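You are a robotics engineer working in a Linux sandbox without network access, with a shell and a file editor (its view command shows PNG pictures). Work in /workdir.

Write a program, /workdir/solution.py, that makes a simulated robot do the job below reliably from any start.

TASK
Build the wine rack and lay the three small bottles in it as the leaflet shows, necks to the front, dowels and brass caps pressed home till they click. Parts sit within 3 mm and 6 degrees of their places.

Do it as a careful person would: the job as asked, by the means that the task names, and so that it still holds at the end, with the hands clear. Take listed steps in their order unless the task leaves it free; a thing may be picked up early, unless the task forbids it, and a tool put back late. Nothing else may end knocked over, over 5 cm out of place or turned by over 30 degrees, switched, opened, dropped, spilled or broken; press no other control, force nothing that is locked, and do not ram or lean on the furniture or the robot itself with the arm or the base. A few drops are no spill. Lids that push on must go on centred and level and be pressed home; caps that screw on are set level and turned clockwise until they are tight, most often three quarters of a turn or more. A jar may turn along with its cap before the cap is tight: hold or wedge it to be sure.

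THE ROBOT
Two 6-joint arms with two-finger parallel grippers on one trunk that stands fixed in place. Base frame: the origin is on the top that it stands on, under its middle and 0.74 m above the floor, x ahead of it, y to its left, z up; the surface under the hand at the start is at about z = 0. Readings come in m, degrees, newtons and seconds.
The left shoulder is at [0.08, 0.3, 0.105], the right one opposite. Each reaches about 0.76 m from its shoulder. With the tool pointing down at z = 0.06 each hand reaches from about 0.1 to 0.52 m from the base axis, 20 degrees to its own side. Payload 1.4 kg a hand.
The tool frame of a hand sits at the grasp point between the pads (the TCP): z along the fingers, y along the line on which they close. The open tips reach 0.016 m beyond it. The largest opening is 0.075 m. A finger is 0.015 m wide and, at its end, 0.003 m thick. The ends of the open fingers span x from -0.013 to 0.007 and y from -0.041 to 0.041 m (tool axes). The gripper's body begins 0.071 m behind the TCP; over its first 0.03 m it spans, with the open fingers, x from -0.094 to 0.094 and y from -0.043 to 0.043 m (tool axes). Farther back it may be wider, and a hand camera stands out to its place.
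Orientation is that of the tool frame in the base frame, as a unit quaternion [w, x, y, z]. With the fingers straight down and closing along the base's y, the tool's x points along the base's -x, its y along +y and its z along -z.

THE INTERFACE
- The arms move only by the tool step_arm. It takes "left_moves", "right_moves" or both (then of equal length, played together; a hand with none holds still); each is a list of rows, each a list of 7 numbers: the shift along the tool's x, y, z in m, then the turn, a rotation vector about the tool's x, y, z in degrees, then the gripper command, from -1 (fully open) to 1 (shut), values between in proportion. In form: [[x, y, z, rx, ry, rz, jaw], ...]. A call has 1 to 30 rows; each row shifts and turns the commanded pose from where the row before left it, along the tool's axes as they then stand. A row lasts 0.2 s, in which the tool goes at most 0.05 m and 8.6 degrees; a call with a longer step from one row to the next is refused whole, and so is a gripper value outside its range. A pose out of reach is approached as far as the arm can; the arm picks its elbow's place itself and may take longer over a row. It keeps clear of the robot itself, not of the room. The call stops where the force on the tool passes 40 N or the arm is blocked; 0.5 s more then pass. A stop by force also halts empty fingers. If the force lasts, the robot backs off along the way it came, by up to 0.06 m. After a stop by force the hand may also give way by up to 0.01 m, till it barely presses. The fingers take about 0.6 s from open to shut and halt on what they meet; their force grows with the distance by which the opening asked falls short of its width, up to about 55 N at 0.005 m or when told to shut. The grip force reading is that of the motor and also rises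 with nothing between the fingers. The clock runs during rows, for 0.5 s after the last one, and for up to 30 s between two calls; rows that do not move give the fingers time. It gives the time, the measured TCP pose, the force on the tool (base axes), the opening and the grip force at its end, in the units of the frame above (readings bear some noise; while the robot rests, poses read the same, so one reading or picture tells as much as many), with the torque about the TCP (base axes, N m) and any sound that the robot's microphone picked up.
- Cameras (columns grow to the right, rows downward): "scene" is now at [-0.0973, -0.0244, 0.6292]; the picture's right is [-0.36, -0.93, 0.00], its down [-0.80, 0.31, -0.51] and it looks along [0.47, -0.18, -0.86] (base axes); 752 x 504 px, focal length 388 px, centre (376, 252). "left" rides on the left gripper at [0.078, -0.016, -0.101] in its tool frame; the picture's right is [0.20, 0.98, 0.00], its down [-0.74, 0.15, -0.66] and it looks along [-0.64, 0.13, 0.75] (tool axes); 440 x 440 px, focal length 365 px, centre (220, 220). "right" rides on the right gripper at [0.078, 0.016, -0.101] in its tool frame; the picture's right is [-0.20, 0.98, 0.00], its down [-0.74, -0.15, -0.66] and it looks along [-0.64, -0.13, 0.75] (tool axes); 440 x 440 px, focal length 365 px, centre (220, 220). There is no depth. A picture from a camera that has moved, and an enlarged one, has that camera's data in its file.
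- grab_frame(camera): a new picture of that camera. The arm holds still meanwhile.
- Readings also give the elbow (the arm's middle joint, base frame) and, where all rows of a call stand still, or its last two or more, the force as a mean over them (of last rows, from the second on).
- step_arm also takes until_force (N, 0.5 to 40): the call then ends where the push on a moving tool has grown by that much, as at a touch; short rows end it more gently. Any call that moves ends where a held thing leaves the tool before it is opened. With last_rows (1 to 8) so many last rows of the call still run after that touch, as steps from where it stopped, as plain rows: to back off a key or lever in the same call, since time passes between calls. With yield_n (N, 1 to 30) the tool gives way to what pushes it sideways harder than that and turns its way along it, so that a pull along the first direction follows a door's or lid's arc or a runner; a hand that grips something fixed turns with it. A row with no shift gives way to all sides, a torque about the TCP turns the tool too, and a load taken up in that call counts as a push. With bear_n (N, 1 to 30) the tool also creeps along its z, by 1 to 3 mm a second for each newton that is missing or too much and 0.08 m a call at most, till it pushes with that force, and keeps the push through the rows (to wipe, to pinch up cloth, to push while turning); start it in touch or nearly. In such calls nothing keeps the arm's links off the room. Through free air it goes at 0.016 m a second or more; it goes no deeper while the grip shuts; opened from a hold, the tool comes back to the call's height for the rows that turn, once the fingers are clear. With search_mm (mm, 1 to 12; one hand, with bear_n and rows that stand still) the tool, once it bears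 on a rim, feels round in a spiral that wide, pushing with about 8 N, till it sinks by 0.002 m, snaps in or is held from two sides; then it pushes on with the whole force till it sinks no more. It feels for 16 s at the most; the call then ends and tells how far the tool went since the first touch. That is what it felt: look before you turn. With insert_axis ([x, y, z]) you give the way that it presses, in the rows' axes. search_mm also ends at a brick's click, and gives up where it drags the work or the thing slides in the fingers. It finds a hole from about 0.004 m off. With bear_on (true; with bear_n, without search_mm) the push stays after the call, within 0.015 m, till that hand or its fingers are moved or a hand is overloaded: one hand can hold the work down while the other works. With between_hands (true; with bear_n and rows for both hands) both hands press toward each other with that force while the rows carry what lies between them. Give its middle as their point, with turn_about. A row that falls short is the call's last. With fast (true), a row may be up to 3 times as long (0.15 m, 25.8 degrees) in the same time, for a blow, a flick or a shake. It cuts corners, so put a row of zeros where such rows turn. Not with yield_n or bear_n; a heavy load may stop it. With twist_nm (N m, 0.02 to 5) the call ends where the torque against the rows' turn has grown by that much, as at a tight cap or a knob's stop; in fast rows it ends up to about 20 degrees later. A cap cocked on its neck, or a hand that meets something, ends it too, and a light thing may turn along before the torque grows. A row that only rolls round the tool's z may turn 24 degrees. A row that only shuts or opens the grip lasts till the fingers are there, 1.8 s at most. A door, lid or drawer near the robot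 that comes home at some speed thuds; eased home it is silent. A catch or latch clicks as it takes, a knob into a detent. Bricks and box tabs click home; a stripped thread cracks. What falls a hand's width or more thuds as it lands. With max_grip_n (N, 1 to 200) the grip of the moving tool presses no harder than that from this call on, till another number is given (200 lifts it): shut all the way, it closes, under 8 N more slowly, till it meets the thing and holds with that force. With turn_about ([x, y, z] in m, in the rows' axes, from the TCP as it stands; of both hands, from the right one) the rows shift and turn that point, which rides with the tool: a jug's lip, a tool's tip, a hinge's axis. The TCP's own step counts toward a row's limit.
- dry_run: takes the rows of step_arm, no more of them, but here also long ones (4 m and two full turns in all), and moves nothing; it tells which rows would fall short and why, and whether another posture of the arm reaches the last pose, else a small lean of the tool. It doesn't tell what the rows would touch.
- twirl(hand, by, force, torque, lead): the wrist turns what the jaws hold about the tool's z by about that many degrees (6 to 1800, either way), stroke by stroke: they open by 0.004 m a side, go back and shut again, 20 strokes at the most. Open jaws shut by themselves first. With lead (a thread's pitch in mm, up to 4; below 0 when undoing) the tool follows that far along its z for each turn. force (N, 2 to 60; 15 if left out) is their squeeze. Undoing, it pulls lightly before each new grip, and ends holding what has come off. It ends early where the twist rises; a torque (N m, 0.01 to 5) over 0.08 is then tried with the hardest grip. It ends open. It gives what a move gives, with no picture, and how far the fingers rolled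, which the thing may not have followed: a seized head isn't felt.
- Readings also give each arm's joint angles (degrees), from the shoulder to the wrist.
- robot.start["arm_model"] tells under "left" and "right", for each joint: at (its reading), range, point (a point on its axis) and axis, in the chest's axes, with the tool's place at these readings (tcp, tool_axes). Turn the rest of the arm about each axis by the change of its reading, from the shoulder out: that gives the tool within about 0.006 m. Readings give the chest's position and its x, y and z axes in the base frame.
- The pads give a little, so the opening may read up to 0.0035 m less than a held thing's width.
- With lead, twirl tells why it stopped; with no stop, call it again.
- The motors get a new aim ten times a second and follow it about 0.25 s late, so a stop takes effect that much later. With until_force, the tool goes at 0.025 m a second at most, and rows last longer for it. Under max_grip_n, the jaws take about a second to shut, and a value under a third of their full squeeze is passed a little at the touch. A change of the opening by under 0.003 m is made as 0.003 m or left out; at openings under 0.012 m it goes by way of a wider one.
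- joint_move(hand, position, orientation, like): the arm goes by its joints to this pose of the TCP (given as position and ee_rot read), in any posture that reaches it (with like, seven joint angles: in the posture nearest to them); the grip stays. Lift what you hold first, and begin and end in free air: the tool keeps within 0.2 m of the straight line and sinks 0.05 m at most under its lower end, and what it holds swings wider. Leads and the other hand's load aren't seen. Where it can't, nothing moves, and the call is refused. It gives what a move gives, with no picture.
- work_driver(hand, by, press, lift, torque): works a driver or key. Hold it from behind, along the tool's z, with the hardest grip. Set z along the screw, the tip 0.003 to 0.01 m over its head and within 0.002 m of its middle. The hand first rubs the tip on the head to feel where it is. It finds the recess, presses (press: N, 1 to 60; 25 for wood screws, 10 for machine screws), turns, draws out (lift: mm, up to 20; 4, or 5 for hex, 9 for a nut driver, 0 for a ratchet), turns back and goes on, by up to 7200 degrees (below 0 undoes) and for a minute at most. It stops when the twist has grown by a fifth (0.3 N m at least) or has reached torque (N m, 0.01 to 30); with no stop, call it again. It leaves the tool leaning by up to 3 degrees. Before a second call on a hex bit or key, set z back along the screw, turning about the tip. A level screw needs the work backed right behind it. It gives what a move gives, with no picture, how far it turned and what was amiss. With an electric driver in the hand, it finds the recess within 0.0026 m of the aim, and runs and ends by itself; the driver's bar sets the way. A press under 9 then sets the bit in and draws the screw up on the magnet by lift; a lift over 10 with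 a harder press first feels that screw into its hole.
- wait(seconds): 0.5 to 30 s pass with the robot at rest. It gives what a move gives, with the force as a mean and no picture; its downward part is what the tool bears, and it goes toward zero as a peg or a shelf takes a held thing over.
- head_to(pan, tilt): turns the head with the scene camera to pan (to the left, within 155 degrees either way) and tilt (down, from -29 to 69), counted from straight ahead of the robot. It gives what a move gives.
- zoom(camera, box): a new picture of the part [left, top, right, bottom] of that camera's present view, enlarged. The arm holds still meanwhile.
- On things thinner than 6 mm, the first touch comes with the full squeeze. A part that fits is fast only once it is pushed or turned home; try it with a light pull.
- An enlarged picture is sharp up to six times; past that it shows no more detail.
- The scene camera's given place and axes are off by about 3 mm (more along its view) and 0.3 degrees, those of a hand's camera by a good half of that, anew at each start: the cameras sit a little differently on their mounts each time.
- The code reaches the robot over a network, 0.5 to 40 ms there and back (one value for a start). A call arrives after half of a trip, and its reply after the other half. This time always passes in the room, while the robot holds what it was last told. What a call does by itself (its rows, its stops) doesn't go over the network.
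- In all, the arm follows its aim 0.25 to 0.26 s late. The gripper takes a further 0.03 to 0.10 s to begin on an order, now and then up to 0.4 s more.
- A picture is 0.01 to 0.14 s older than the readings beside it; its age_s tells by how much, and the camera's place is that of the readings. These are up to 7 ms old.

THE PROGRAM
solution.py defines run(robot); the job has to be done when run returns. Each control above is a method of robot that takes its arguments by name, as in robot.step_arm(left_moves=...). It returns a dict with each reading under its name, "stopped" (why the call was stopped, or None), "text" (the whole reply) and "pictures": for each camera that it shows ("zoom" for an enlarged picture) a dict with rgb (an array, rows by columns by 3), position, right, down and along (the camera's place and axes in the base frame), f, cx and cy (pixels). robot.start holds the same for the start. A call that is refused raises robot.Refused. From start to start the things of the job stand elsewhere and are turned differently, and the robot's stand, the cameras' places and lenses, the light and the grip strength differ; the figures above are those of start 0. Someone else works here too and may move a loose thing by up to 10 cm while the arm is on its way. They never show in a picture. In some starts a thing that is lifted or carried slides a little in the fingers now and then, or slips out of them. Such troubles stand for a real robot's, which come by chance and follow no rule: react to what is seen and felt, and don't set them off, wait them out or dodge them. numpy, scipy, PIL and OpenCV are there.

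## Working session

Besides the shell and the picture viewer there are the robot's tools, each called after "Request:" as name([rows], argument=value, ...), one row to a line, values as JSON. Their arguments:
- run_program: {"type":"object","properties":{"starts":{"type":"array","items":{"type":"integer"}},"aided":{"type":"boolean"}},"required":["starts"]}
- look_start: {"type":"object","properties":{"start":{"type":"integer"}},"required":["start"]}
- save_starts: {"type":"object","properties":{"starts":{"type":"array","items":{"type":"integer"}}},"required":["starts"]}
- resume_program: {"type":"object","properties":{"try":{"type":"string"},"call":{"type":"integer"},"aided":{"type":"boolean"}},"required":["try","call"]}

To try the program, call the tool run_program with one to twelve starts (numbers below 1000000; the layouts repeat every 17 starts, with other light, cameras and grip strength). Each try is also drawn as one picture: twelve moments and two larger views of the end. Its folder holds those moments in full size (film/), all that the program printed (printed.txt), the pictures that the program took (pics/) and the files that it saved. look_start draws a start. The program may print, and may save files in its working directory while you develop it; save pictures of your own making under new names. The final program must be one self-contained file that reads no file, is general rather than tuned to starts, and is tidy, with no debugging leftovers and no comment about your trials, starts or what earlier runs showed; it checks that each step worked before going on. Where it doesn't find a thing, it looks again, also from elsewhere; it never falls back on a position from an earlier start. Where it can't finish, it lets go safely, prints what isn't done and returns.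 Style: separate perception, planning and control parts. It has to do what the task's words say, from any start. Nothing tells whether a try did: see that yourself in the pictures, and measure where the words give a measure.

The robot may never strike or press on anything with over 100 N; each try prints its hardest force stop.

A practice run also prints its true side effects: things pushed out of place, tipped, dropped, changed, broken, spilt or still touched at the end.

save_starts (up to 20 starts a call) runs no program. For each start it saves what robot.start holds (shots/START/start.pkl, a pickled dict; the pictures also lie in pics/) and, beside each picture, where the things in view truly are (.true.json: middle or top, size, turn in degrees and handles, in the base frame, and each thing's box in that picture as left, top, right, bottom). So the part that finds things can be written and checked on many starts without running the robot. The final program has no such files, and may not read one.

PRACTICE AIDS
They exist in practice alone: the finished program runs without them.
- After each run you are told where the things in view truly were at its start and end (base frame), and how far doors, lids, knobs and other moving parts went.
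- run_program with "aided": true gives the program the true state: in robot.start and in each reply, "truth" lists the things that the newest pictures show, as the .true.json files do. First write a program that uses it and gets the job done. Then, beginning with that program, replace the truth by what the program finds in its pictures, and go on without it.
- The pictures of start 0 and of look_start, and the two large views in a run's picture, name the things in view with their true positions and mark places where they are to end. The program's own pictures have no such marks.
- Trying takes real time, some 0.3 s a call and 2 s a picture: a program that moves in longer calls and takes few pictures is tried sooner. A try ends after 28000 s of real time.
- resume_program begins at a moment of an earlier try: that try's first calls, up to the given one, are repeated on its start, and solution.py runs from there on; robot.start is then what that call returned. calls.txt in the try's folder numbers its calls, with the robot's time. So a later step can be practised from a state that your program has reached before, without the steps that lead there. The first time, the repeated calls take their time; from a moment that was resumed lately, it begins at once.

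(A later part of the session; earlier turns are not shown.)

```bash
cd /workdir; cat src/10_geometry.py src/20_models.py
```

```text
from functools import cache, cached_property
from itertools import islice, product

import cv2
import numpy as np
from scipy.spatial.transform import Rotation

# ======================================================================================
# Geometry: poses are 4 x 4 matrices, twists are three shifts and a rotation vector
# ======================================================================================

MM = 0.001
DEG = np.pi / 180
EX, EY, EZ = np.eye(3)


def rot(axis, angle):
    return cv2.Rodrigues(np.asarray(axis, float) * angle)[0]


def pose(R=np.eye(3), p=(0, 0, 0)):
    T = np.eye(4)
    T[:3, :3], T[:3, 3] = R, p
    return T


def shift(x=0.0, y=0.0, z=0.0):
    return pose(p=(x, y, z))


def turn(axis, angle):
    return pose(rot(axis, angle))


def level(x, y, z, yaw=0.0):
    return pose(rot(EZ, yaw), (x, y, z))


def inv(T):
    return pose(T[:3, :3].T, -T[:3, :3].T @ T[:3, 3])


def apply(T, X):
    return np.asarray(X) @ T[:3, :3].T + T[:3, 3]


def norm(v):
    return np.sqrt((np.asarray(v, float) ** 2).sum(-1))


def unit(v):
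    return np.asarray(v, float) / np.maximum(norm(v), 1e-12)[..., None]


def wrap(angle, period=2 * np.pi):
    return (angle + period / 2) % period - period / 2


def bearing(v):
    return np.arctan2(v[1], v[0])


def twist(v):
    return pose(rot(v[3:6], 1.0), v[:3])


def untwist(T):
    return np.r_[T[:3, 3], Rotation.from_matrix(T[:3, :3]).as_rotvec()]


def adjoint(T):
    """Takes a twist in the frame T to the same motion as a twist of the outer frame."""
    A = np.zeros((6, 6))
    A[:3, :3] = A[3:, 3:] = T[:3, :3]
    A[:3, 3:] = np.cross(T[:3, 3], T[:3, :3].T).T
    return A


def blend(A, B, k):
    """The pose a share k of the way from A to B."""
    return A @ twist(k * untwist(inv(A) @ B))


def line_samples(a, b, step):
    a, b = np.asarray(a, float), np.asarray(b, float)
    n = max(1, int(round(norm(b - a) / step)))
    return a + (b - a) * (np.arange(n)[:, None] + 0.5) / n, np.tile(unit(b - a), (n, 1))


def circle_samples(centre, radius, step):
    n = max(12, int(round(2 * np.pi * radius / step)))
    a = (np.arange(n) + 0.5) * 2 * np.pi / n
    out = np.c_[np.cos(a), np.sin(a), np.zeros(n)]
    return np.asarray(centre) + radius * out, np.c_[-out[:, 1], out[:, 0], out[:, 2]], out


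class Shape:
    """A solid made of boxes (low, high), cylinders along z (radius, bottom, top) and hulls (normals, limits)."""

    def __init__(self, boxes=(), cylinders=(), hulls=(), corners=()):
        self.boxes = np.array(boxes, float).reshape(-1, 2, 3)
        self.cylinders = np.array(cylinders, float).reshape(-1, 3)
        self.hulls = [(np.r_[np.eye(3), -np.eye(3)], np.r_[high, -low]) for low, high in self.boxes] + list(hulls)
        corners = np.array([*corners, *self.boxes.reshape(-1, 3),
                            *(c for r, a, b in self.cylinders for c in ((-r, -r, a), (r, r, b)))])
        self.low, self.high = corners.min(0), corners.max(0)
        self.middle, self.reach = (self.low + self.high) / 2, norm(self.high - self.low) / 2

    def hides(self, eye, X, grow):
        """Which of the points X the solid, grown by that much, covers as seen from the eye (own frame)."""
        d = eye - X
        hit = np.zeros(len(X), bool)
        for normals, limits in self.hulls:
            rate = d @ normals.T + 1e-12
            t = (limits + grow - X @ normals.T) / rate
            hit |= np.where(rate < 0, t, 0).max(1) < np.where(rate > 0, t, 1).min(1)
        for radius, bottom, top in self.cylinders:
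            dd, dx = (d[:, :2] ** 2).sum(1) + 1e-12, (d[:, :2] * X[:, :2]).sum(1)
            root = np.sqrt(np.maximum(dx * dx - dd * ((X[:, :2] ** 2).sum(1) - (radius + grow) ** 2), 0))
            a, b = (np.array([[bottom - grow], [top + grow]]) - X[:, 2]) / (d[:, 2] + 1e-12)
            hit |= (np.maximum(np.maximum((-dx - root) / dd, np.minimum(a, b)), 0)
                    < np.minimum(np.minimum((-dx + root) / dd, np.maximum(a, b)), 1))
        return hit

    def distance(self, X):
        """Signed distance of points (own frame) from the boxes and cylinders."""
        gaps = [np.maximum(low - X, X - high) for low, high in self.boxes]
        gaps += [np.stack([np.hypot(X[:, 0], X[:, 1]) - r, np.maximum(a - X[:, 2], X[:, 2] - b)], -1)
                 for r, a, b in self.cylinders]
        return np.min([norm(np.maximum(gap, 0)) + np.minimum(gap.max(-1), 0) for gap in gaps], 0)

    def outline(self, eye, step):
        """Visible edge points, their tangents and their weights (own frame)."""
        X, D, W = zip(*self.edges(eye, step))
        W = np.concatenate([np.full(len(x), w) for x, w in zip(X, W)])
        X, D = np.concatenate(X), np.concatenate(D)
        seen = ~self.hides(eye, X, -0.5 * MM)
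        return X[seen], D[seen], W[seen]


class Turned(Shape):
    """A body of revolution about z; its profile lists (radius, z, weight as a crease) in mm."""

    def __init__(self, profile, cylinders):
        super().__init__(cylinders=np.array(cylinders) * MM)
        self.profile = np.array(profile, float) * [MM, MM, 1]
        side = np.diff(self.profile[:, :2], axis=0)
        self.normals = unit(np.c_[side[:, 1], -side[:, 0]])
        self.radius, self.length = self.profile[:, :2].max(0)
        heights = np.linspace(0, self.length, int(self.length / (6 * MM)) + 2)
        radii = np.interp(heights, self.profile[1:-1, 1] + 1e-9 * np.arange(len(profile) - 2), self.profile[1:-1, 0])
        self.skin = np.concatenate([circle_samples([0, 0, z], r, 8 * MM)[0] for r, z in zip(radii, heights)])

    def edges(self, eye, step):
        reach = np.hypot(eye[0], eye[1]) + 1e-9
        for (r0, z0, _), (r1, z1, _), (nr, nz) in zip(self.profile, self.profile[1:], self.normals):
            c = (nr * r0 - nz * (eye[2] - z0)) / (nr * reach) if abs(nr) > 1e-6 else 2
            if abs(c) < 1 and np.hypot(r1 - r0, z1 - z0) > 0.4 * step:
                for a in bearing(eye) + np.arccos(c) * np.array([-1, 1]):
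                    u = np.array([np.cos(a), np.sin(a)])
                    yield *line_samples([*(r0 * u), z0], [*(r1 * u), z1], step), 1.0
        for (r, z, crease), below, above in zip(self.profile[1:-1], self.normals, self.normals[1:]):
            X, D, out = circle_samples([0, 0, z], r, step)
            sight = eye - X
            view = np.c_[(sight * out).sum(1), sight[:, 2]]
            a, b = view @ below > 0, view @ above > 0
            if below[0] * above[1] - below[1] * above[0] > 1e-6:
                yield X[a != b], D[a != b], 1.0
            if crease:
                yield X[a & b], D[a & b], crease


class Bar(Shape):
    """A side profile (x, z) drawn out along y, with upright holes (x, y, top, radius); all in mm."""

    def __init__(self, profile, width, boxes, holes=()):
        self.profile, self.half = np.array(profile, float) * MM, width / 2 * MM
        super().__init__([([x0 * MM, -self.half, 0], [x1 * MM, self.half, top * MM]) for x0, x1, top in boxes])
        self.holes = np.array(holes, float).reshape(-1, 4) * MM
        rim = np.concatenate([line_samples(p, q, 8 * MM)[0] for p, q in zip(self.profile, np.roll(self.profile, -1, 0))])
        self.skin = np.concatenate([np.insert(np.r_[rim, self.profile], 1, y, 1) for y in (-self.half, 0, self.half)])

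    def edges(self, eye, step):
        P, Q = self.profile, np.roll(self.profile, -1, axis=0)
        normal = unit(np.c_[Q[:, 1] - P[:, 1], P[:, 0] - Q[:, 0]])
        front = ((eye[[0, 2]] - P) * normal).sum(1) > 0
        for i, (p, q) in enumerate(zip(P, Q)):
            for y in (-self.half, self.half):
                side = (eye[1] - y) * y > 0
                if side or front[i]:
                    weight = 0.3 if i == 0 and not front[0] else 0.6 if side and front[i] else 1.0
                    yield *line_samples([p[0], y, p[1]], [q[0], y, q[1]], step), weight
            if (front[i] or front[i - 1]) and normal[i] @ normal[i - 1] < 0.8:
                weight = 0.3 if i < 2 and not front[0] else 0.6 if front[i] and front[i - 1] else 1.0
                yield *line_samples([p[0], -self.half, p[1]], [p[0], self.half, p[1]], step), weight
        for x, y, top, radius in self.holes:
            if not 0 < eye[2] < top:
                yield *circle_samples([x, y, top if eye[2] > 0 else 0], radius, step * 0.6)[:2], 1.0


class Group(Shape):
    """Bars at poses that keep their sides along the axes."""

    def __init__(self, *members):
        self.members = members
        super().__init__([np.sort(apply(T, box), 0) for bar, T in members for box in bar.boxes])
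        self.skin = np.concatenate([apply(T, bar.skin) for bar, T in members])

    def edges(self, eye, step):
        for bar, T in self.members:
            for X, D, weight in bar.edges(apply(inv(T), eye), step):
                yield apply(T, X), D @ T[:3, :3].T, weight


class Loft(Shape):
    """Rectangles (z, x0, x1, y0, y1) in mm, from high z to low, joined by flat faces; the first ones give edges."""

    def __init__(self, sections, edged):
        self.rings = np.array([[(x0, y0, z), (x1, y0, z), (x1, y1, z), (x0, y1, z)] for z, x0, x1, y0, y1 in sections]) * MM
        self.edged, hulls = edged, []
        for a, b in zip(self.rings, self.rings[1:]):
            normals = np.r_[unit(np.cross(b - a, np.roll(a, -1, 0) - a)), [EZ, -EZ]]
            hulls.append((normals, (normals * np.r_[a, a[:1], b[:1]]).sum(1)))
        super().__init__(hulls=hulls, corners=self.rings.reshape(-1, 3))
        lines = [(a[k], b[k]) for a, b in zip(self.rings, self.rings[1:]) for k in range(4)]
        lines += [(a[k] + share * (a[k + 1] - a[k]), b[k] + share * (b[k + 1] - b[k]))
                  for a, b in zip(self.rings, self.rings[1:]) for k in (0, 2) for share in (1 / 3, 2 / 3)]
        self.skin = np.concatenate([self.rings[0]] + [line_samples(a, b, 7 * MM)[0] for a, b in lines])

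    def edges(self, eye, step):
        for i, (a, b, (normals, limits)) in enumerate(zip(self.rings[:self.edged], self.rings[1:], self.hulls)):
            front = normals @ eye > limits
            for k in range(4):
                if front[k] != front[(k - 1) % 4]:
                    yield *line_samples(a[k], b[k], step), 1.0
                if i == 0 and front[k] != front[4]:
                    yield *line_samples(a[k], a[(k + 1) % 4], step / 3), 1.0


# ======================================================================================
# Models: the kit, the leaflet's plan and the robot's build
# ======================================================================================

def slab(length, width, height, holes=()):
    x = length / 2
    return Bar([(-x, 0), (x, 0), (x, height), (-x, height)], width, [(-x, x, height)], holes)


def rail(height, notches, depth, radius):
    top = [(110, 20)] + ([(70, 20), (70, height)] if height > 20 else [])
    half = np.arccos(1 - depth / radius)
    boxes, edge = [(-110, 110, min(20, height - depth))], 70 if height > 20 else 110
    for x in notches:
        top += [(x + radius * np.sin(a), height - depth + radius * (1 - np.cos(a))) for a in np.linspace(half, -half, 9)]
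        boxes.append((x + radius * np.sin(half), edge, height))
        edge = x - radius * np.sin(half)
    boxes.append((-70 if height > 20 else -110, edge, height))
    top += ([(-70, height), (-70, 20)] if height > 20 else []) + [(-110, 20)]
    return Bar([(-110, 0), (110, 0)] + top, 24, boxes, [(-95, 0, 20, 6.5), (95, 0, 20, 6.5)])


CORNERS = [(x, y) for y in (60, -60) for x in (-95, 95)]
DOME = [(10.3 * np.cos(a) ** 0.93, 14.5 + 7.5 * np.sin(a) ** 0.93, 0) for a in np.linspace(0, np.pi / 2, 7)[:-1]]
BOTTLE = Turned([(0, 0, 0), (23.5, 0, 0.3), (26, 3, 0), (26, 19, 0.6), (26, 26, 0.6), (26, 78.5, 0.6), (26, 89.5, 0.6),
                 (26, 114, 0), (12, 140, 0), (12, 152.5, 1), (12, 190, 0.6), (0, 190, 0)],
                [(26, 2, 114), (19, 113, 127), (12, 126, 190)])
SHAPES = {
    "leaflet": slab(2, 420, 297),
    "parts board": Group((slab(290, 250, 9), np.eye(4)),
                         (slab(24, 222, 15, [(0, y, 15, 7) for y in (-93, -31, 31, 93)]), shift(-123 * MM, 0, 9 * MM))),
    "bottle board": Group((slab(290, 250, 9), np.eye(4)), (slab(24, 230, 30), shift(-19 * MM, 0, 9 * MM)),
                          (slab(24, 230, 19), shift(101 * MM, 0, 9 * MM))),
    "plinth": slab(230, 160, 16, [(x, y, 16, 6.3) for x, y in CORNERS]),
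    "low back rail": rail(20, [37, -37], 13, 27),
    "low neck rail": rail(32, [37, -37], 11, 13),
    "top back rail": rail(20, [0], 13, 27),
    "top neck rail": rail(32, [0], 11, 13),
    "dowel": Turned([(0, 0, 0), (4.4, 0, 0.5), (5.9, 1.5, 0), (5.9, 46.5, 0), (4.4, 48, 0.5), (0, 48, 0)], [(5.9, 1, 47)]),
    "post": Turned([(0, 0, 0), (12, 0, 1), (12, 49.7, 0.7), (6, 49.7, 0.4), (6, 81.1, 0.2), (4.1, 83, 0.4), (0, 83, 0)],
                   [(12, 0, 49.7), (6, 49, 82)]),
    "cap": Turned([(0, 0, 0), (10.3, 0, 1), *DOME, (0, 22, 0)], [(10.3, 0, 15), (7, 14, 20)]),
    "rose": BOTTLE, "chardonnay": BOTTLE, "merlot": BOTTLE,
}
BOARDS = ["parts board", "bottle board"]
RAILS = ["low back rail", "low neck rail", "top back rail", "top neck rail"]
BOTTLES = ["rose", "chardonnay", "merlot"]
FIXTURES = ["leaflet"] + BOARDS
KIT = FIXTURES + ["plinth"] + BOTTLES + RAILS + 4 * ["cap"] + 4 * ["post"] + 4 * ["dowel"]

# The boards' seats for parts
SLOTS = {"dowel": ("parts board", [shift(-123 * MM, y * MM, 11 * MM) for y in (-93, -31, 31, 93)]),
         **{kind: ("bottle board", [shift(135 * MM, y * MM, 43 * MM) @ turn(EY, -np.pi / 2) for y in (-80, 0, 80)]) for kind in BOTTLES}}

# What things can rest on: x from, x to, half the width and the height, in mm
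TOPS = {"parts board": [(-145, 145, 125, 9)], "bottle board": [(-145, 145, 125, 9), (-31, 150, 115, 17)], "plinth": [(-115, 115, 80, 16)]}

# Colours against the table's (log brightness, red over green, green over blue), their spreads, and where they show (mm)
WOOD = (-0.15, 0.16, 0.33), (0.6, 0.11, 0.18)
CAPSULE = [(0, 0, z) for z in (162, 171, 180)]
LOOKS = {
    "leaflet": ((0.3, 0.01, 0.06), (0.3, 0.08, 0.13), [(0, y, z) for y in (-185, -40, 40, 185) for z in (20, 50)]),
    "parts board": (*WOOD, [(x, y, 9) for x in (-140, -95, -50) for y in (-115, -60, 0, 60, 115)]),
    "bottle board": (*WOOD, [(x, y, 9) for x in (-140, -95, -50) for y in (-115, -60, 0, 60, 115)]),
    "plinth": ((0.33, 0.01, 0.06), (0.22, 0.08, 0.13), [(x, y, 16) for x in (-105, 0, 105) for y in (-45, 0, 45)]),
    **{kind: ((-0.9, 0.3, 0.2), (0.65, 0.15, 0.22), [(x, 0, 9) for x in (-102, -65, 0, 65, 102)]) for kind in RAILS},
    "rose": ((0, 0.37, -0.13), (0.5, 0.15, 0.15), CAPSULE),
    "chardonnay": ((-0.14, 0.12, 1.0), (0.5, 0.12, 0.35), CAPSULE),
    "merlot": ((-0.85, 1.05, -0.13), (0.7, 0.35, 0.25), CAPSULE),
    "cap": ((-0.7, 0.25, 1.0), (0.9, 0.22, 0.45), [(0, 0, z) for z in (2, 7, 12)]),
    "post": (*WOOD, [(0, 0, z) for z in (8, 25, 45, 75)]),
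    "dowel": (*WOOD, [(0, 0, z) for z in (8, 24, 40)]),
}
WORK_AREA = np.array([(0.05, -0.66), (0.56, 0.40)])

SIDE = {"left": 1.0, "right": -1.0}
JOINT_LOW = np.array([-148, -88, 2, -88, 2, -118]) * DEG
JOINT_HIGH = np.array([173, 118, 175, 88, 178, 118]) * DEG
FINGER_SECTIONS = [(15.7, -5.85, 6.05, 0.1, 2.8), (-11.4, -29.4, 6.3, 0.8, 7.45), (-40, -51.4, 6.4, 2.7, 19.2),
                   (-48, -68, 6.5, 3, 25), (-56, -97, 6.5, 3, 26)]
FINGERS = {1: Loft(FINGER_SECTIONS, 2), -1: Loft([(z, a, b, -d, -c) for z, a, b, c, d in FINGER_SECTIONS], 2)}
PALM = Shape(np.array([[(-97, -42, -85), (7, 42, -54)], [(-72, -28, -140), (-16, 28, -85)]]) * MM)
HAND_CAMERA = Shape(np.array([[(68, -27, -124), (98, 27, -92)], [(-16, -20, -124), (80, 20, -110)]]) * MM)
FULL_GAP = 75 * MM


def forward(hand, q):
    """The tool's pose at joint angles q, with a point on each joint's axis and the axes."""
    s = SIDE[hand]
    points = np.array([(60, 300, 64), (80, 300, 105), (80, 300, 369), (325, 300, 429), (325, 300, 355), (325, 300, 319.7)])
    points = points * [MM, s * MM, MM]
    axes = np.array([-s * EZ, EY, EY, EY, s * EX, s * EZ])
    T = np.eye(4)
    for j, angle in enumerate(q - np.array([0, 0, 90, 90, 90, 0]) * DEG):
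        R = rot(axes[j], angle)
        T = T @ pose(R, points[j] - R @ points[j])
        points[j], axes[j] = apply(T, points[j]), T[:3, :3] @ axes[j]
    return T @ pose(np.diag([-1.0, 1, -1]), (0.281, 0.3 * s, 0.1887)), points, axes


def inverse(hand, T):
    """The joint angles that put the tool at T, or None beyond the arm's length."""
    s = SIDE[hand]
    wrist = T[:3, 3] - 0.1663 * T[:3, 2] - 0.044 * T[:3, 0] - (0.06, 0.3 * s, 0.105)
    azimuth = bearing(wrist)
    R = rot(EZ, -azimuth) @ T[:3, :3]
    roll, pitch = np.arcsin(np.clip(R[1, 2], -1, 1)), np.arctan2(-R[0, 2], -R[2, 2])
    spin = bearing(-(rot(EY, pitch) @ rot(EX, roll)).T @ R[:, 0])
    r, h = np.hypot(wrist[0], wrist[1]) - 0.02 + 0.074 * np.sin(pitch), wrist[2] + 0.074 * np.cos(pitch)
    upper, fore = 0.264, np.hypot(0.245, 0.06)
    c = (r * r + h * h - upper ** 2 - fore ** 2) / (2 * upper * fore)
    if abs(c) > 1:
        return None
    bend = np.arccos(c)
    shoulder = np.arctan2(r, h) - np.arctan2(fore * np.sin(bend), upper + fore * np.cos(bend))
    elbow = bend + np.arctan2(0.06, 0.245)
    return np.array([-s * azimuth, shoulder, elbow, pitch + np.pi - shoulder - elbow, np.pi / 2 + s * roll, s * spin])


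def joint_room(q):
    return -np.inf if q is None else min((q - JOINT_LOW).min(), (JOINT_HIGH - q).min())


def weight_torques(hand, q):
    T, points, axes = forward(hand, q)
    centres = np.array([points[0], points[1:3].mean(0), points[2:4].mean(0), points[4], points[5], apply(T, (-0.035, 0, -0.095))])
    weights = 9.81 * np.array([0, 1.2, 1.0, 0.45, 0.35, 0.6])
    return np.array([np.cross(weights[j:] @ (centres[j:] - points[j]), -EZ) @ axes[j] for j in range(6)])


def tool_turn(heading, lean):
    """The fingers point down and lean forward along the heading; the jaws close level."""
    return pose(rot(EZ, heading) @ rot(EY, -lean) @ np.diag([-1.0, 1, -1]))
```

```bash
cd /workdir; cat src/30_pictures.py src/40_belief.py
```

```text
# ======================================================================================
# Perception: edges in pictures
# ======================================================================================

class View:
    """A picture with its camera; T takes camera coordinates (right, down, along) to the base frame as reported."""

    def __init__(self, rgb, f, c, T):
        self.rgb, self.f, self.c, self.T = rgb, f, c, T
        self.size, self.cache = np.array(rgb.shape[1::-1]), {}

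    @classmethod
    def of(cls, picture):
        u, _, vt = np.linalg.svd(np.c_[picture["right"], picture["down"], picture["along"]])
        centre = np.array([picture["cx"], picture["cy"]], float) - 0.5
        return cls(np.asarray(picture["rgb"]), float(picture["f"]), centre, pose(u @ vt, picture["position"]))

    @cached_property
    def tone(self):
        return np.log(self.rgb.astype(np.float32) + 14)

    def crop(self, uv, margin):
        """The part of the picture round these pixels."""
        low = np.clip(uv.min(0) - margin, 0, self.size - 16).astype(int)
        high = np.clip(uv.max(0) + margin, low + 16, self.size).astype(int)
        return View(self.rgb[low[1]:high[1], low[0]:high[0]], self.f, self.c - low, self.T)

    def scaled(self, f):
        k = f / self.f
        rgb = cv2.resize(self.rgb, None, fx=k, fy=k, interpolation=cv2.INTER_AREA if k < 1 else cv2.INTER_CUBIC)
        return View(rgb, f, (self.c + 0.5) * k - 0.5, self.T)

    def paste(self, tile):
        """Lays in a sharper picture of a part, evened out to this one's exposure."""
        k = self.f / tile.f
        warp, size = np.c_[k * np.eye(2), self.c - k * tile.c], tuple(self.size)
        under = cv2.warpAffine(self.rgb, warp, tuple(tile.size), flags=cv2.WARP_INVERSE_MAP, borderMode=cv2.BORDER_REPLICATE)
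        under, over = (cv2.blur(rgb.astype(np.float32) + 14, (121, 121)) for rgb in (under, tile.rgb))
        even = np.clip((tile.rgb + np.float32(14)) * under / over - 14, 0, 255).astype(np.uint8)
        cv2.warpAffine(even, warp, size, self.rgb, cv2.INTER_LINEAR, cv2.BORDER_TRANSPARENT)

    def pixels(self, P):
        """Pixels of points given in camera coordinates."""
        return self.c + self.f * P[..., :2] / np.maximum(P[..., 2:], 1e-3)

    def inside(self, uv):
        return ((uv >= 3) & (uv <= self.size - 4)).all(-1)

    def slopes(self, blur):
        """The colour gradients, scaled so that a step of height 1 gives 1."""
        if blur not in self.cache:
            smooth = cv2.GaussianBlur(self.tone, (0, 0), blur)
            gain = np.sqrt(2 * np.pi * (blur ** 2 + 0.6)) / 8
            self.cache[blur] = [cv2.Sobel(smooth, cv2.CV_32F, a, 1 - a, scale=gain) for a in (1, 0)]
        return self.cache[blur]

    def edge_maps(self, blur):
        """How clearly an edge passes each pixel, for eight directions of its normal."""
        gx, gy = self.slopes(blur)
        mx, my = gx.mean(-1), gy.mean(-1)
        cx, cy = gx - mx[..., None], gy - my[..., None]
        xx, xy, yy = mx * mx + 3 * (cx * cx).sum(-1), mx * my + 3 * (cx * cy).sum(-1), my * my + 3 * (cy * cy).sum(-1)
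        maps = []
        for a in np.arange(8) * np.pi / 8:
            c, s = float(np.cos(a)), float(np.sin(a))
            across = np.maximum(xx * c * c + 2 * xy * c * s + yy * s * s, 0)
            step = np.maximum(np.sqrt(across) - np.sqrt(np.maximum(xx + yy - across, 0)), 0) ** 2
            maps.append(step / (step + 0.1 ** 2))
        return np.array(maps, np.float32)


def direction_bins(normal):
    return np.round(np.arctan2(normal[..., 1], normal[..., 0]) * 8 / np.pi).astype(int) % 8


def sample(image, uv):
    flat = np.ascontiguousarray(uv, np.float32).reshape(-1, 2)
    count = len(flat)
    flat = np.vstack([flat, np.zeros((1024 - count % 1024, 2), np.float32)]).reshape(-1, 1024, 2)
    out = cv2.remap(image, flat, None, cv2.INTER_LINEAR, borderMode=cv2.BORDER_REPLICATE)
    return out.reshape(-1, *image.shape[2:])[:count].reshape(*np.shape(uv)[:-1], *image.shape[2:])


def contrast(view, uv, normal, blur):
    """The height of the colour step across edges with these normals, less what runs the other way."""
    gx, gy = (sample(g, uv) for g in view.slopes(blur))
    nx, ny = normal[..., :1], normal[..., 1:]

    def size(g):
        mean = g.mean(-1)
        return np.sqrt(mean ** 2 + 3 * ((g - mean[..., None]) ** 2).sum(-1))
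    return np.maximum(size(gx * nx + gy * ny) - size(gy * nx - gx * ny), 0)


def uncovered(P, covers):
    """Which points (camera frame) none of the covers (shape, pose in the camera frame, margin) hides."""
    free = np.ones(len(P), bool)
    sight = unit(P)
    for shape, M, grow in covers:
        middle = apply(M, shape.middle)
        near = free & (middle @ middle - np.maximum(sight @ middle, 0) ** 2 < (shape.reach + 2 * abs(grow)) ** 2)
        if near.any():
            back = inv(M)
            free[near] = ~shape.hides(back[:3, 3], apply(back, P[near]), grow)
    return free


def visible_edges(view, shape, M, covers=(), spacing=5.0):
    """Edge points and tangents (own frame) of a shape at M (camera frame) that the picture shows, with weights."""
    eye = inv(M)[:3, 3]
    reach = norm(eye - np.clip(eye, shape.low, shape.high))
    X, D, W = shape.outline(eye, max(spacing * reach / view.f, shape.reach / 75))
    P = apply(M, X)
    keep = view.inside(view.pixels(P)) & (P[:, 2] > 0.02)
    keep[keep] = uncovered(P[keep], covers)
    X, D = X[keep], D[keep]
    return X, D, W[keep] * np.clip(1.5 * norm(np.cross(D, unit(X - eye))), 0.1, 1)


def project_edges(view, M, X, D):
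    """Pixels and picture normals of edge points."""
    P = apply(M, X)
    uv = view.pixels(P)
    along = unit(view.pixels(P + 1e-4 * D @ M[:3, :3].T) - uv)
    return uv, np.c_[-along[:, 1], along[:, 0]]


def edge_gradients(view, P, normal):
    """How far edge points (camera frame) move along their normals for each part of a twist of that frame."""
    g = np.c_[normal, -(normal * P[:, :2]).sum(1) / P[:, 2]] * (view.f / P[:, 2:])
    return np.c_[g, np.cross(P, g)]


def match_edges(view, uv, normal, span):
    """For each edge point, the offset along its normal to the likeliest edge within span pixels, and its clearness."""
    blur = 1.0 if span < 7 else 1.6 if span < 16 else 3.0
    offsets = np.linspace(-span, span, 2 * int(min(span * 1.5, 18)) + 1)
    along = np.c_[normal[:, 1], -normal[:, 0]]
    spots = uv[:, None] + offsets[None, :, None] * normal[:, None]
    c = sum(contrast(view, spots + k * blur * along[:, None], normal[:, None], blur) for k in (-1, 1)) / 2
    peak = (c[:, 1:-1] >= c[:, :-2]) & (c[:, 1:-1] > c[:, 2:])
    merit = peak * c[:, 1:-1] / (c[:, 1:-1] + 0.2) * np.exp(-0.8 * (offsets[1:-1] / span) ** 2)
    rows, best = np.arange(len(uv)), merit.argmax(1) + 1
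    a, b, d = c[rows, best - 1], c[rows, best], c[rows, best + 1]
    fine = np.clip(0.5 * (a - d) / np.minimum(a - 2 * b + d, -1e-9), -0.5, 0.5)
    return offsets[best] + fine * (offsets[1] - offsets[0]), peak[rows, best - 1] * b ** 2 / (b ** 2 + 0.08 ** 2)


def best_slide(view, uv, normal, weight, span):
    """The shift and roll of all edge points, within span pixels, that lays them best on edges; gives their new pixels."""
    cell = max(1, int(span / 24))
    pad = int(span / cell) + 1
    maps = np.array([cv2.resize(m, None, fx=1 / cell, fy=1 / cell, interpolation=cv2.INTER_AREA)
                     for m in view.edge_maps(1.6 if cell == 1 else 3.0)])
    maps = np.pad(maps - maps.mean(), ((0, 0), (2 * pad, 2 * pad), (2 * pad, 2 * pad)))
    offsets = np.arange(-pad, pad + 1) * cell
    prior = np.exp(-0.4 * (offsets[:, None] ** 2 + offsets ** 2) / span ** 2)
    best, centre = (-np.inf, uv), uv.mean(0)
    for roll in np.array([0, -2, 2, -4, 4][:1 + 2 * min(int(span / 20), 2)]) * DEG:
        turned = centre + (uv - centre) @ rot(EZ, roll)[:2, :2].T
        spots = np.clip(np.round((turned + 0.5) / cell - 0.5).astype(int) + pad, 0, np.array(maps.shape[:0:-1]) - 2 * pad - 1)
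        score = prior * sum(w * maps[k, v:v + 2 * pad + 1, u:u + 2 * pad + 1]
                            for (u, v), k, w in zip(spots, direction_bins(normal), weight))
        if score.max() > best[0]:
            best = score.max(), turned + offsets[np.array(np.unravel_index(score.argmax(), score.shape))[::-1]]
    return best[1]


# ======================================================================================
# Perception: one Kalman filter over the cameras' mounts, the arms' errors and the parts' places
# ======================================================================================

def spread(shifts, turns):
    """A covariance of a twist from deviations in mm and degrees."""
    return np.diag(np.r_[np.broadcast_to(shifts, 3) * MM, np.broadcast_to(turns, 3) * DEG] ** 2)


class Belief:
    """A Gaussian over all unknowns, which their owners hold as blocks."""

    def __init__(self):
        self.mean, self.cov = np.zeros(0), np.zeros((0, 0))

    def add(self, cov, mean=0.0):
        block = slice(len(self.mean), len(self.mean) + len(cov))
        self.mean, self.cov = np.r_[self.mean, np.broadcast_to(mean, len(cov))], np.pad(self.cov, (0, len(cov)))
        self.cov[block, block] = cov
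        return block

    def reset(self, block, cov):
        self.mean[block] = self.cov[block] = self.cov[:, block] = 0
        self.cov[block, block] = cov

    def loosen(self, block, cov, keep=1.0):
        """Adds uncertainty to a block, of whose old value only the share keep lasts."""
        self.mean[block] *= keep
        self.cov[block] *= keep
        self.cov[:, block] *= keep
        self.cov[block, block] += cov


class Frame:
    """A pose that hangs on a parent frame (or the room), uncertain by a twist in its own axes."""

    def __init__(self, belief, parent, local, cov):
        self.belief, self.parent, self.local = belief, parent, local
        self.block = None if cov is None else belief.add(cov)

    def linear(self, x):
        """The pose for the unknowns x, and its twist in the room for a change of each of them."""
        T, J = self.parent.linear(x) if self.parent else (np.eye(4), np.zeros((6, len(x))))
        T = T @ self.local
        if self.block:
            T = T @ twist(x[self.block])
            J[:, self.block] += adjoint(T)
        return T, J

    @property
    def pose(self):
        return self.linear(self.belief.mean)[0]

    @property
    def offset(self):
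        """The pose in the parent's frame."""
        return self.local @ twist(self.belief.mean[self.block]) if self.block else self.local

    def attach(self, parent, T, cov, axes=None):
        """Hangs the frame on a parent at the room pose T; cov is that of a twist of the frame axes (default: level at T)."""
        A = adjoint(inv(T) @ (shift(*T[:3, 3]) if axes is None else axes))
        self.parent, self.local = parent, inv(parent.pose) @ T if parent else T
        self.belief.reset(self.block, A @ cov @ A.T)

    def doubt(self, cov):
        """Adds the uncertainty of a twist in level axes."""
        A = adjoint(pose(self.pose[:3, :3].T))
        self.belief.loosen(self.block, A @ cov @ A.T)


class Part(Frame):
    """A frame with a shape; its state is lost, loose, held or fitted."""

    def __init__(self, belief, kind, shape, parent=None, cov=np.zeros((6, 6))):
        super().__init__(belief, parent, np.eye(4), cov)
        self.kind, self.shape, self.state = kind, shape, "lost"

    @property
    def middle(self):
        return apply(self.pose, self.shape.middle)

    @property
    def upright(self):
        return self.pose[2, 2] > 0.85


class Linkage:
    """Where an arm's tool truly is at given angles: joint offsets, sag, a shifted base and a rest that varies with posture."""
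    REST = spread(0.5, 0.15)

    def __init__(self, belief, hand):
        self.belief, self.hand, self.angles = belief, hand, None
        self.offsets = belief.add(np.eye(6) * (1.5 * DEG) ** 2)
        self.sag = belief.add(np.diag(np.array([0, 0.04, 0.06, 0.25, 0.4, 0]) * DEG) ** 2, np.array([0, 0.04, 0.07, 0.45, 1.0, 0]) * DEG)
        self.base, self.rest = belief.add(spread(5, 0.7)), belief.add(self.REST)
        self.fingers = [Part(belief, "finger", FINGERS[side], self, cov=None) for side in (1, -1)]

    def linear(self, x, angles=None):
        angles = self.angles if angles is None else angles
        torques, B = weight_torques(self.hand, angles), twist(x[self.base])
        T, points, axes = forward(self.hand, angles + x[self.offsets] + x[self.sag] * torques)
        T = B @ T @ twist(x[self.rest])
        J = np.zeros((6, len(x)))
        J[:, self.offsets] = adjoint(B) @ np.c_[np.cross(points, axes), axes].T
        J[:, self.sag] = J[:, self.offsets] * torques
        J[:, self.base], J[:, self.rest] = adjoint(B), adjoint(T)
        return T, J

    @property
    def pose(self):
        return self.at(self.angles)

    def at(self, angles):
        return self.linear(self.belief.mean, angles)[0]

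    def solve(self, T, rounds=2):
        """The angles at which the tool truly is at T, or None."""
        x = self.belief.mean
        bent = inverse(self.hand, inv(twist(x[self.base])) @ T @ inv(twist(x[self.rest])))
        if bent is None:
            return None
        angles = bent - x[self.offsets]
        for _ in range(rounds):
            angles = bent - x[self.offsets] - x[self.sag] * weight_torques(self.hand, angles)
        return angles

    def update(self, angles, gap):
        if self.angles is not None:
            keep = np.exp(-norm(angles - self.angles) / (40 * DEG))
            self.belief.loosen(self.rest, (1 - keep ** 2) * self.REST, keep)
        self.angles = angles
        for finger, side in zip(self.fingers, (1, -1)):
            finger.local = shift(y=side * gap / 2)

    def body(self):
        """The arm as shapes with their poses."""
        T, points = self.pose, forward(self.hand, self.angles)[1]
        pieces = [(finger.shape, T @ finger.local) for finger in self.fingers] + [(PALM, T), (HAND_CAMERA, T)]
        chain = [points[0] * (1, 1, 0), *points[1:4], points[5]]
        for a, b in zip(chain, chain[1:]):
            axis = unit(b - a)
            along = pose(rot(unit(np.cross(EZ, axis)), np.arccos(axis[2])), a)
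            pieces.append((Shape(cylinders=[(0.036, -0.035, norm(b - a) + 0.035)]), along))
        return pieces


class Match:
    """The outcome of laying parts on a picture: a new mean and covariance, and how well each part's edges were met."""

    def __init__(self, mean, cov, support, seen):
        self.mean, self.cov, self.support, self.seen = mean, cov, support, seen


def align(belief, view, camera, parts, covers, slide=False):
    """An iterated Kalman step that lays the parts' edges on the picture's; covers are (shape, room pose, margin)."""
    def relate(x):
        C, Jc = camera.linear(x)
        back = inv(C)
        frames = [part.linear(x) for part in parts]
        return back, [back @ T for T, _ in frames], np.concatenate([adjoint(back) @ (J - Jc) for _, J in frames])

    def outlines(back, poses):
        fixed = [(shape, back @ T, grow) for shape, T, grow in covers]
        moving = [(part.shape, M, 1.2 * MM if part.kind == "finger" else 0.0) for part, M in zip(parts, poses)]
        return [visible_edges(view, part.shape, M, fixed + moving[:i] + moving[i + 1:])
                for i, (part, M) in enumerate(zip(parts, poses))]

    x, count = belief.mean.copy(), len(parts)
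    back, poses, J = relate(x)
    edges = outlines(back, poses)
    blocks = [slice(6 * i, 6 * i + 6) for i in range(count)]
    S, spans = J @ belief.cov @ J.T, np.full(count, 2.5)
    for i, (M, (X, D, _)) in enumerate(zip(poses, edges)):
        if len(X):
            G = edge_gradients(view, apply(M, X), project_edges(view, M, X, D)[1])
            spans[i] += 2.5 * np.sqrt(np.percentile(((G @ S[blocks[i], blocks[i]]) * G).sum(1), 80))
    final = False
    for turn_number in range(12):
        flat = [project_edges(view, M, X, D) for M, (X, D, _) in zip(poses, edges)]
        wide = [i for i in range(count) if spans[i] > 12 and len(edges[i][0])] if slide and turn_number == 0 else []
        if wide:
            uv, normal, W = (np.concatenate([(*flat[i], edges[i][2])[k] for i in wide]) for k in range(3))
            slid = ((best_slide(view, uv, normal, W, min(spans[wide].max(), 110)) - uv) * normal).sum(1)
            slid = dict(zip(wide, np.split(slid, np.cumsum([len(edges[i][0]) for i in wide])[:-1])))
        spans = np.minimum(spans, 36)
        rows = {}
        for i, (M, (X, _, W), (uv, normal)) in enumerate(zip(poses, edges, flat)):
            if len(X):
                P = apply(M, X)
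                offset, clear = (slid[i], np.ones(len(X))) if i in wide else match_edges(view, uv, normal, spans[i])
                noise = np.hypot(0.5, 0.12 * MM * view.f / np.median(P[:, 2]))
                rows[i] = edge_gradients(view, P, normal), offset, W * clear, noise
        S, moved, step = J @ belief.cov @ J.T, J @ (x - belief.mean), np.zeros(6 * count)
        for tight in (0.6, 0.4, 0.25, 0.25):
            A, b = np.zeros((6 * count, 6 * count)), np.zeros(6 * count)
            for i, (G, offset, W, noise) in rows.items():
                width = max(tight * spans[i], 1.5 * noise)
                w = W / (1 + len(W) / 40) / max(noise, 0.1 * spans[i]) ** 2
                if i not in wide:
                    w = w / (1 + ((offset - G @ step[blocks[i]]) / width) ** 2) ** 2
                A[blocks[i], blocks[i]], b[blocks[i]] = G.T @ (G * w[:, None]), G.T @ (w * offset)
            gain = np.linalg.inv(np.eye(6 * count) + A @ S)
            pull = gain @ (b + A @ moved)
            step = S @ pull - moved
        reach = belief.cov @ J.T
        x = belief.mean + reach @ pull
        if final:
            break
        final = spans.max() <= 4
        back, poses, J = relate(x)
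        if wide or final or turn_number == 2:
            edges = outlines(back, poses)
        spans = np.maximum(np.minimum(spans * 0.65, 20 if wide else 36), 2.5)
    support, seen = dict.fromkeys(parts, 0.0), dict.fromkeys(parts, 0.0)
    for i, (G, offset, W, noise) in rows.items():
        seen[parts[i]] = edges[i][2].sum()
        support[parts[i]] = W @ np.exp(-0.5 * ((offset - G @ step[blocks[i]]) / (2.5 * noise)) ** 2) / seen[parts[i]]
    cov = belief.cov - reach @ gain @ A @ reach.T
    return Match(x, (cov + cov.T) / 2, support, seen)
```

```bash
cd /workdir; cat src/50_search.py src/55_bench.py
```

```text
# ======================================================================================
# Perception: searching a picture for the kit's parts
# ======================================================================================

def stances(kind):
    """The ways in which a part may rest, as groups of poses over a spot of the ground."""
    shape = SHAPES[kind]
    step = 6 * MM / shape.reach
    if kind in FIXTURES:
        return [[turn(EZ, yaw) @ turn(EY, 30 * DEG * (kind == "leaflet")) for yaw in np.arange(-20 * DEG, 20 * DEG, step)]]
    if not isinstance(shape, Turned):
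        return [[turn(EZ, yaw) for yaw in np.arange(0, np.pi, step)]]
    lying = [shift(z=shape.radius * np.cos(rise)) @ turn(EZ, yaw) @ turn(EY, np.pi / 2 - rise)
             for rise in ([0, 16 * DEG] if kind == "post" else [0])
             for yaw in np.arange(0, np.pi if kind == "dowel" else 2 * np.pi, min(step, 30 * DEG))]
    return [[np.eye(4)], lying]


class Search:
    """Scores poses of parts by the colours and the edges of one picture that known things leave unexplained."""

    def __init__(self, view, camera, ground):
        self.view = view.scaled(min(view.f, 720 * camera[2, 3] / abs(camera[2, 2])))
        self.back, self.ground, self.known = inv(camera), ground, np.zeros((0, 4))
        self.edges = np.array([cv2.dilate(m, np.ones((3, 3), np.uint8)) for m in self.view.edge_maps(0.8)])
        tone = cv2.blur(self.view.tone, (3, 3))
        self.colours = np.dstack([tone.mean(-1), -np.diff(tone, axis=-1)])
        uv = self.view.pixels(apply(self.back, self.spots(20 * MM)))
        table = sample(self.colours, uv[self.view.inside(uv)])
        warmth = table[:, 1:].sum(1)
        self.colours -= np.median(table[warmth <= np.median(warmth)], 0)
        self.edges[:, [0, -1]] = self.edges[:, :, [0, -1]] = 0.3
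        self.open = np.pad(np.ones(self.view.size[::-1] - 2, np.float32), 1, constant_values=0.3)

    def spots(self, step):
        xy = np.stack(np.meshgrid(*(np.arange(a, b, step) for a, b in WORK_AREA.T)), -1).reshape(-1, 2)
        return np.c_[xy, self.ground(xy)]

    def block(self, shape, T):
        """Marks what a large thing covers as telling nothing by its colour."""
        P = apply(self.back @ T, list(product(*zip(shape.low, shape.high))) if shape is not BOTTLE else shape.skin)
        if P[:, 2].min() > 0.02:
            cv2.fillConvexPoly(self.open, cv2.convexHull(np.round(self.view.pixels(P)).astype(np.int32)), 0.3)

    def likeness(self, kind, colours):
        colour, width, _ = LOOKS[kind]
        return np.exp(-0.5 * (((colours - np.float32(colour)) / np.float32(width)) ** 4).sum(-1))

    def tint(self, kind, T):
        """How well the picture's colours suit a part at T."""
        uv = self.view.pixels(apply(self.back @ T, np.array(LOOKS[kind][2]) * MM))
        return self.likeness(kind, sample(self.colours, uv)).mean()

    def explain(self, shape, T, covers):
        """Takes the edges of a known thing out."""
        M = self.back @ T
        X, D, _ = visible_edges(self.view, shape, M, [(s, self.back @ S, grow) for s, S, grow in covers], 1.5)
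        uv, normal = project_edges(self.view, M, X, D)
        self.known = np.r_[self.known, np.c_[uv, normal]]
        step = max(shape.reach / 75 * self.view.f / M[2, 3], 1.5)
        for centre, (nx, ny), k in zip(uv, normal, direction_bins(normal)):
            ends = np.round(centre + step / 2 * np.array([(ny, -nx), (-ny, nx)])).astype(int).tolist()
            for near in (k - 1, k, (k + 1) % 8):
                cv2.line(self.edges[near], *ends, 0.25, 3)

    def merit(self, view, shape, T, covers):
        """How well a sharp view of the same picture shows a thing at T; edges of known things count for little."""
        M = self.back @ T
        X, D, W = visible_edges(view, shape, M, [(s, self.back @ S, grow) for s, S, grow in covers], 3)
        if not len(X):
            return 0.0
        offset, clear = match_edges(view, *project_edges(view, M, X, D), 3)
        uv, normal = project_edges(self.view, M, X, D)
        near = self.known[((self.known[:, :2] > uv.min(0) - 3) & (self.known[:, :2] < uv.max(0) + 3)).all(1)]
        apart = uv[:, None] - near[:, :2]
        old = ((norm(apart) < 2.5) & (abs((apart * near[:, 2:]).sum(-1)) < 1.2) & (abs(normal @ near[:, 2:].T) > 0.93)).any(1)
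        return np.average(clear * np.exp(-0.5 * (offset / 1.4) ** 2), weights=W * (1 - 0.85 * old)) - 0.15 * np.average(old, weights=W)

    def lookup(self, maps, layers, P, offsets):
        """The maps' values at the points P (camera frame) for each of their offsets."""
        (width, height), P = self.view.size, P.astype(np.float32)
        scale = np.float32(self.view.f) / (P[:, 2] + offsets[:, 2:])
        u, v = (np.clip((P[:, k] + offsets[:, k:k + 1]) * scale + np.float32(self.view.c[k] + 0.5), 0, size - 1).astype(np.int32)
                for k, size in enumerate((width, height)))
        return maps.take((layers * height + v) * width + u)

    def propose(self, kind, group):
        """Yields the likeliest poses of a part, the best first."""
        shape, marks = SHAPES[kind], np.array(LOOKS[kind][2]) * MM
        likeness = np.minimum(self.likeness(kind, self.colours), self.open)
        if shape.reach < 50 * MM:
            likeness *= cv2.dilate(self.edges.max(0), np.ones((15, 15), np.uint8)) > 0.45
        spots, found = self.spots((3.5 if shape.reach > 50 * MM else 2.5) * MM), []
        cells = np.floor(spots[:, :2] / 0.16) @ (1, 100)
        for cell in np.unique(cells):
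            here = spots[cells == cell]
            offsets = ((here - here.mean(0)) @ self.back[:3, :3].T).astype(np.float32)
            for stance in group:
                M = self.back @ shift(*here.mean(0)) @ stance
                tint = self.lookup(likeness, 0, apply(M, marks), offsets).mean(1)
                keep = np.flatnonzero(tint > 0.5)
                if M[2, 3] < 0.05 or not len(keep):
                    continue
                X, D, W = shape.outline(inv(M)[:3, 3], shape.reach / 7)
                bins = direction_bins(project_edges(self.view, M, X, D)[1]).astype(np.int32)
                score = self.lookup(self.edges, bins, apply(M, X), offsets[keep]) @ (W / W.sum()) * tint[keep] ** 0.3
                for _ in range(3):
                    best = score.argmax()
                    found.append((score[best], shift(*here[keep[best]]) @ stance))
                    score[norm(here[keep] - here[keep[best]]) < 15 * MM] = 0
        chosen, ends = [], [shape.middle, (shape.high + shape.middle) / 2 * (EZ if isinstance(shape, Turned) else EX)]
        for score, T in sorted(found, key=lambda entry: -entry[0]):
            if score > 0.3 and all(norm(apply(T, ends) - others).max() > 12 * MM for others in chosen):
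                chosen.append(apply(T, ends))
                yield T
# ======================================================================================
# Perception: what is known of the bench
# ======================================================================================

SEARCH_ORDER = [(BOARDS, 0.4), (["plinth"], 0.5), (["leaflet"], 0.45), (BOTTLES, 0.45), (RAILS, 0.6),
                (["cap"], 0.55), (["post"], 0.55), (["dowel"], 0.48)]


class Bench:
    """The kit's parts, the arms and the cameras, kept up to date from pictures."""

    def __init__(self):
        self.belief = Belief()
        self.linkages = {hand: Linkage(self.belief, hand) for hand in SIDE}
        self.cameras = {hand: Frame(self.belief, self.linkages[hand], np.eye(4), spread([1.2, 1.2, 2], 0.15)) for hand in SIDE}
        self.cameras["scene"] = Frame(self.belief, None, np.eye(4), spread([3, 3, 5], 0.3))
        self.parts = [Part(self.belief, kind, SHAPES[kind]) for kind in KIT]

    def known(self, *kinds):
        return [part for part in self.parts if part.state != "lost" and (not kinds or part.kind in kinds)]

    def lost(self, *kinds):
        return [part for part in self.parts if part.state == "lost" and (not kinds or part.kind in kinds)]

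    def ground(self, xy, without=None):
        """The height of what lies under these places."""
        height = np.zeros(len(xy))
        for part in self.known(*TOPS):
            x, y, _ = apply(inv(part.pose), np.c_[xy[:, :2], height]).T / MM
            for x0, x1, half, top in TOPS[part.kind] if part is not without else ():
                height[(x > x0) & (x < x1) & (abs(y) < half) & (height < top * MM)] = top * MM
        return height

    def set_down(self, part, T, eye=None, shifts=3.0, yaw=3.0):
        """Lets a part come to rest near T: it sinks or rises on the ray from the eye, or else straight."""
        way = EZ if eye is None else (eye - T[:3, 3]) / (eye[2] - T[2, 3])
        for _ in range(2):
            skin = apply(T, part.shape.skin)
            ground = np.zeros(len(skin)) if part.kind in TOPS else self.ground(skin)
            T = shift(*way * np.percentile(ground - skin[:, 2], 99)) @ T
        upright = T[2, 2] > 0.995
        sure = np.ptp(ground) == 0 and upright or part.kind == "cap" and upright
        lying = isinstance(part.shape, Turned) and T[2, 2] < 0.85
        flat = lying and np.ptp(ground) == 0 and abs(T[2, 2]) < 0.05
        tilt, rise = (0.05, 0.15) if sure else (1.5, 0.7) if flat or part.kind in BOTTLES else (8, 3) if lying else (2.5, 2.5)
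        part.attach(None, T, spread([shifts, shifts, rise], [tilt, tilt, 2.5 * yaw if lying else yaw]), shift(*apply(T, part.shape.middle)))

    def covers(self, camera, without=()):
        """What may hide things from a camera, as shapes, poses and margins."""
        pieces = [(part.shape, part.pose, 0.0) for part in self.known() if part not in without]
        for hand, linkage in self.linkages.items():
            if hand == camera:
                pieces += [(PALM, linkage.pose, 3 * MM)]
                pieces += [(finger.shape, finger.pose, 1.2 * MM) for finger in linkage.fingers if finger not in without]
            else:
                pieces += [(shape, T, 8 * MM) for shape, T in linkage.body()]
        return pieces

    def match(self, view, camera, parts, slide=False, without=()):
        return align(self.belief, view, self.cameras[camera], parts, self.covers(camera, [*parts, *without]), slide)

    def accept(self, match):
        self.belief.mean, self.belief.cov = match.mean, match.cov

    def around(self, view, camera, part):
        return view.crop(view.pixels(apply(inv(self.cameras[camera].pose) @ part.pose, part.shape.skin)), 45)

    def shown(self, view, camera, part):
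        """The share of a part's outline that the picture would show."""
        back = inv(self.cameras[camera].pose)
        covers = [(shape, back @ T, grow) for shape, T, grow in self.covers(camera, [part])]
        M = back @ part.pose
        P = apply(M, part.shape.outline(inv(M)[:3, 3], part.shape.reach / 8)[0])
        return np.mean(view.inside(view.pixels(P)) & (P[:, 2] > 0.02) & uncovered(P, covers))

    def look(self, view, camera, slide=False):
        """Takes in a picture; tells for each part that it shows well enough how well its edges were met."""
        back, parts = inv(self.cameras[camera].pose), []
        for part in self.known():
            P = apply(back @ part.pose, part.shape.skin)
            if (view.inside(view.pixels(P)) & (P[:, 2] > 0.02)).sum() > 3:
                parts.append(part)
        parts += self.linkages[camera].fingers if camera in SIDE else []
        support, astray = {}, []
        for _ in range(2):
            if parts:
                match = self.match(view, camera, parts, slide, astray)
                support.update({part: match.support[part] for part in parts if match.seen[part] > 10})
                astray += [part for part in parts if support.get(part, 1) < 0.35]
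                if not set(astray) & set(parts):
                    self.accept(match)
                    break
                parts = [part for part in parts if part not in astray]
        return support

    def overlaps(self, part):
        skin = apply(part.pose, 0.7 * part.shape.skin + 0.3 * part.shape.middle)
        others = [other for other in self.known() if other is not part and (other.kind in BOARDS) == (part.kind in BOARDS)]
        return any(np.mean(other.shape.distance(apply(inv(other.pose), skin)) < -1.5 * MM) > 0.08 for other in others)

    def put(self, view, camera, part, T, board=None):
        """Supposes a lost part at T, free or in a board's seat; tells whether it could be seen there."""
        if board:
            part.attach(board, T, spread([1, 1, 0.4], 1))
        else:
            self.set_down(part, T, self.cameras[camera].pose[:3, 3])
        return self.shown(view, camera, part) > 0.25 and not self.overlaps(part)

    def test(self, search, view, camera, part, T, board=None):
        """How well a lost part fits the picture near T, and the match."""
        for _ in range(2):
            if not self.put(view, camera, part, T, board):
                return 0.0, None
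            close = self.around(view, camera, part)
            match = self.match(close, camera, [part])
            T = part.linear(match.mean)[0]
            if board or match.support[part] < 0.35:
                break
        if part.shape.reach > 50 * MM or board:
            return match.support[part], match
        seen = self.cameras[camera].pose @ inv(self.cameras[camera].linear(match.mean)[0]) @ T
        return search.merit(close, part.shape, seen, self.covers(camera, [part])), match

    def trials(self, search, view, camera, kind):
        """Poses that are worth testing for a lost part, each with the board whose seat it is."""
        part, (board_kind, seats) = self.lost(kind)[0], SLOTS.get(kind, ("", []))
        seats = [(board.pose @ T, board) for board in self.known(board_kind) for T in seats]
        found = [seat for seat in seats if search.tint(kind, seat[0]) > 0.5]
        for group in stances(kind):
            free = ((T, None) for T in islice(search.propose(kind, group), 30) if self.put(view, camera, part, T))
            found += islice(free, len(self.lost(kind)) + 3)
        return found

    def search(self, view, camera):
        """Looks for the lost parts all over a picture, the large ones first."""
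        search, explained = Search(view, self.cameras[camera].pose, self.ground), []
        for kinds, least in SEARCH_ORDER:
            if not self.lost(*kinds):
                continue
            search.back = inv(self.cameras[camera].pose)
            for part in self.known():
                if part not in explained:
                    explained.append(part)
                    search.explain(part.shape, part.pose, self.covers(camera, [part]))
                    if part.kind in ["leaflet", *BOTTLES]:
                        search.block(part.shape, part.pose)
            trials = [(kind, *trial) for kind in kinds if self.lost(kind) for trial in self.trials(search, view, camera, kind)]
            merits = [self.test(search, view, camera, self.lost(kind)[0], T, board)[0] + 0.1 * bool(board) + 0.05 * T[2, 2]
                      for kind, T, board in trials]
            self.dbg = [(k, np.round(T[:3, 3] * 1e3).tolist(), round(float(m), 2)) for (k, T, _), m in zip(trials, merits)]
            for index in np.argsort(merits)[::-1]:
                kind, T, board = trials[index]
                if merits[index] > 0.7 * least and self.lost(kind):
                    part = self.lost(kind)[0]
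                    merit, match = self.test(search, view, camera, part, T, board)
                    if merit > least:
                        self.accept(match)
                        part.state, part.merit = "loose", merit
```

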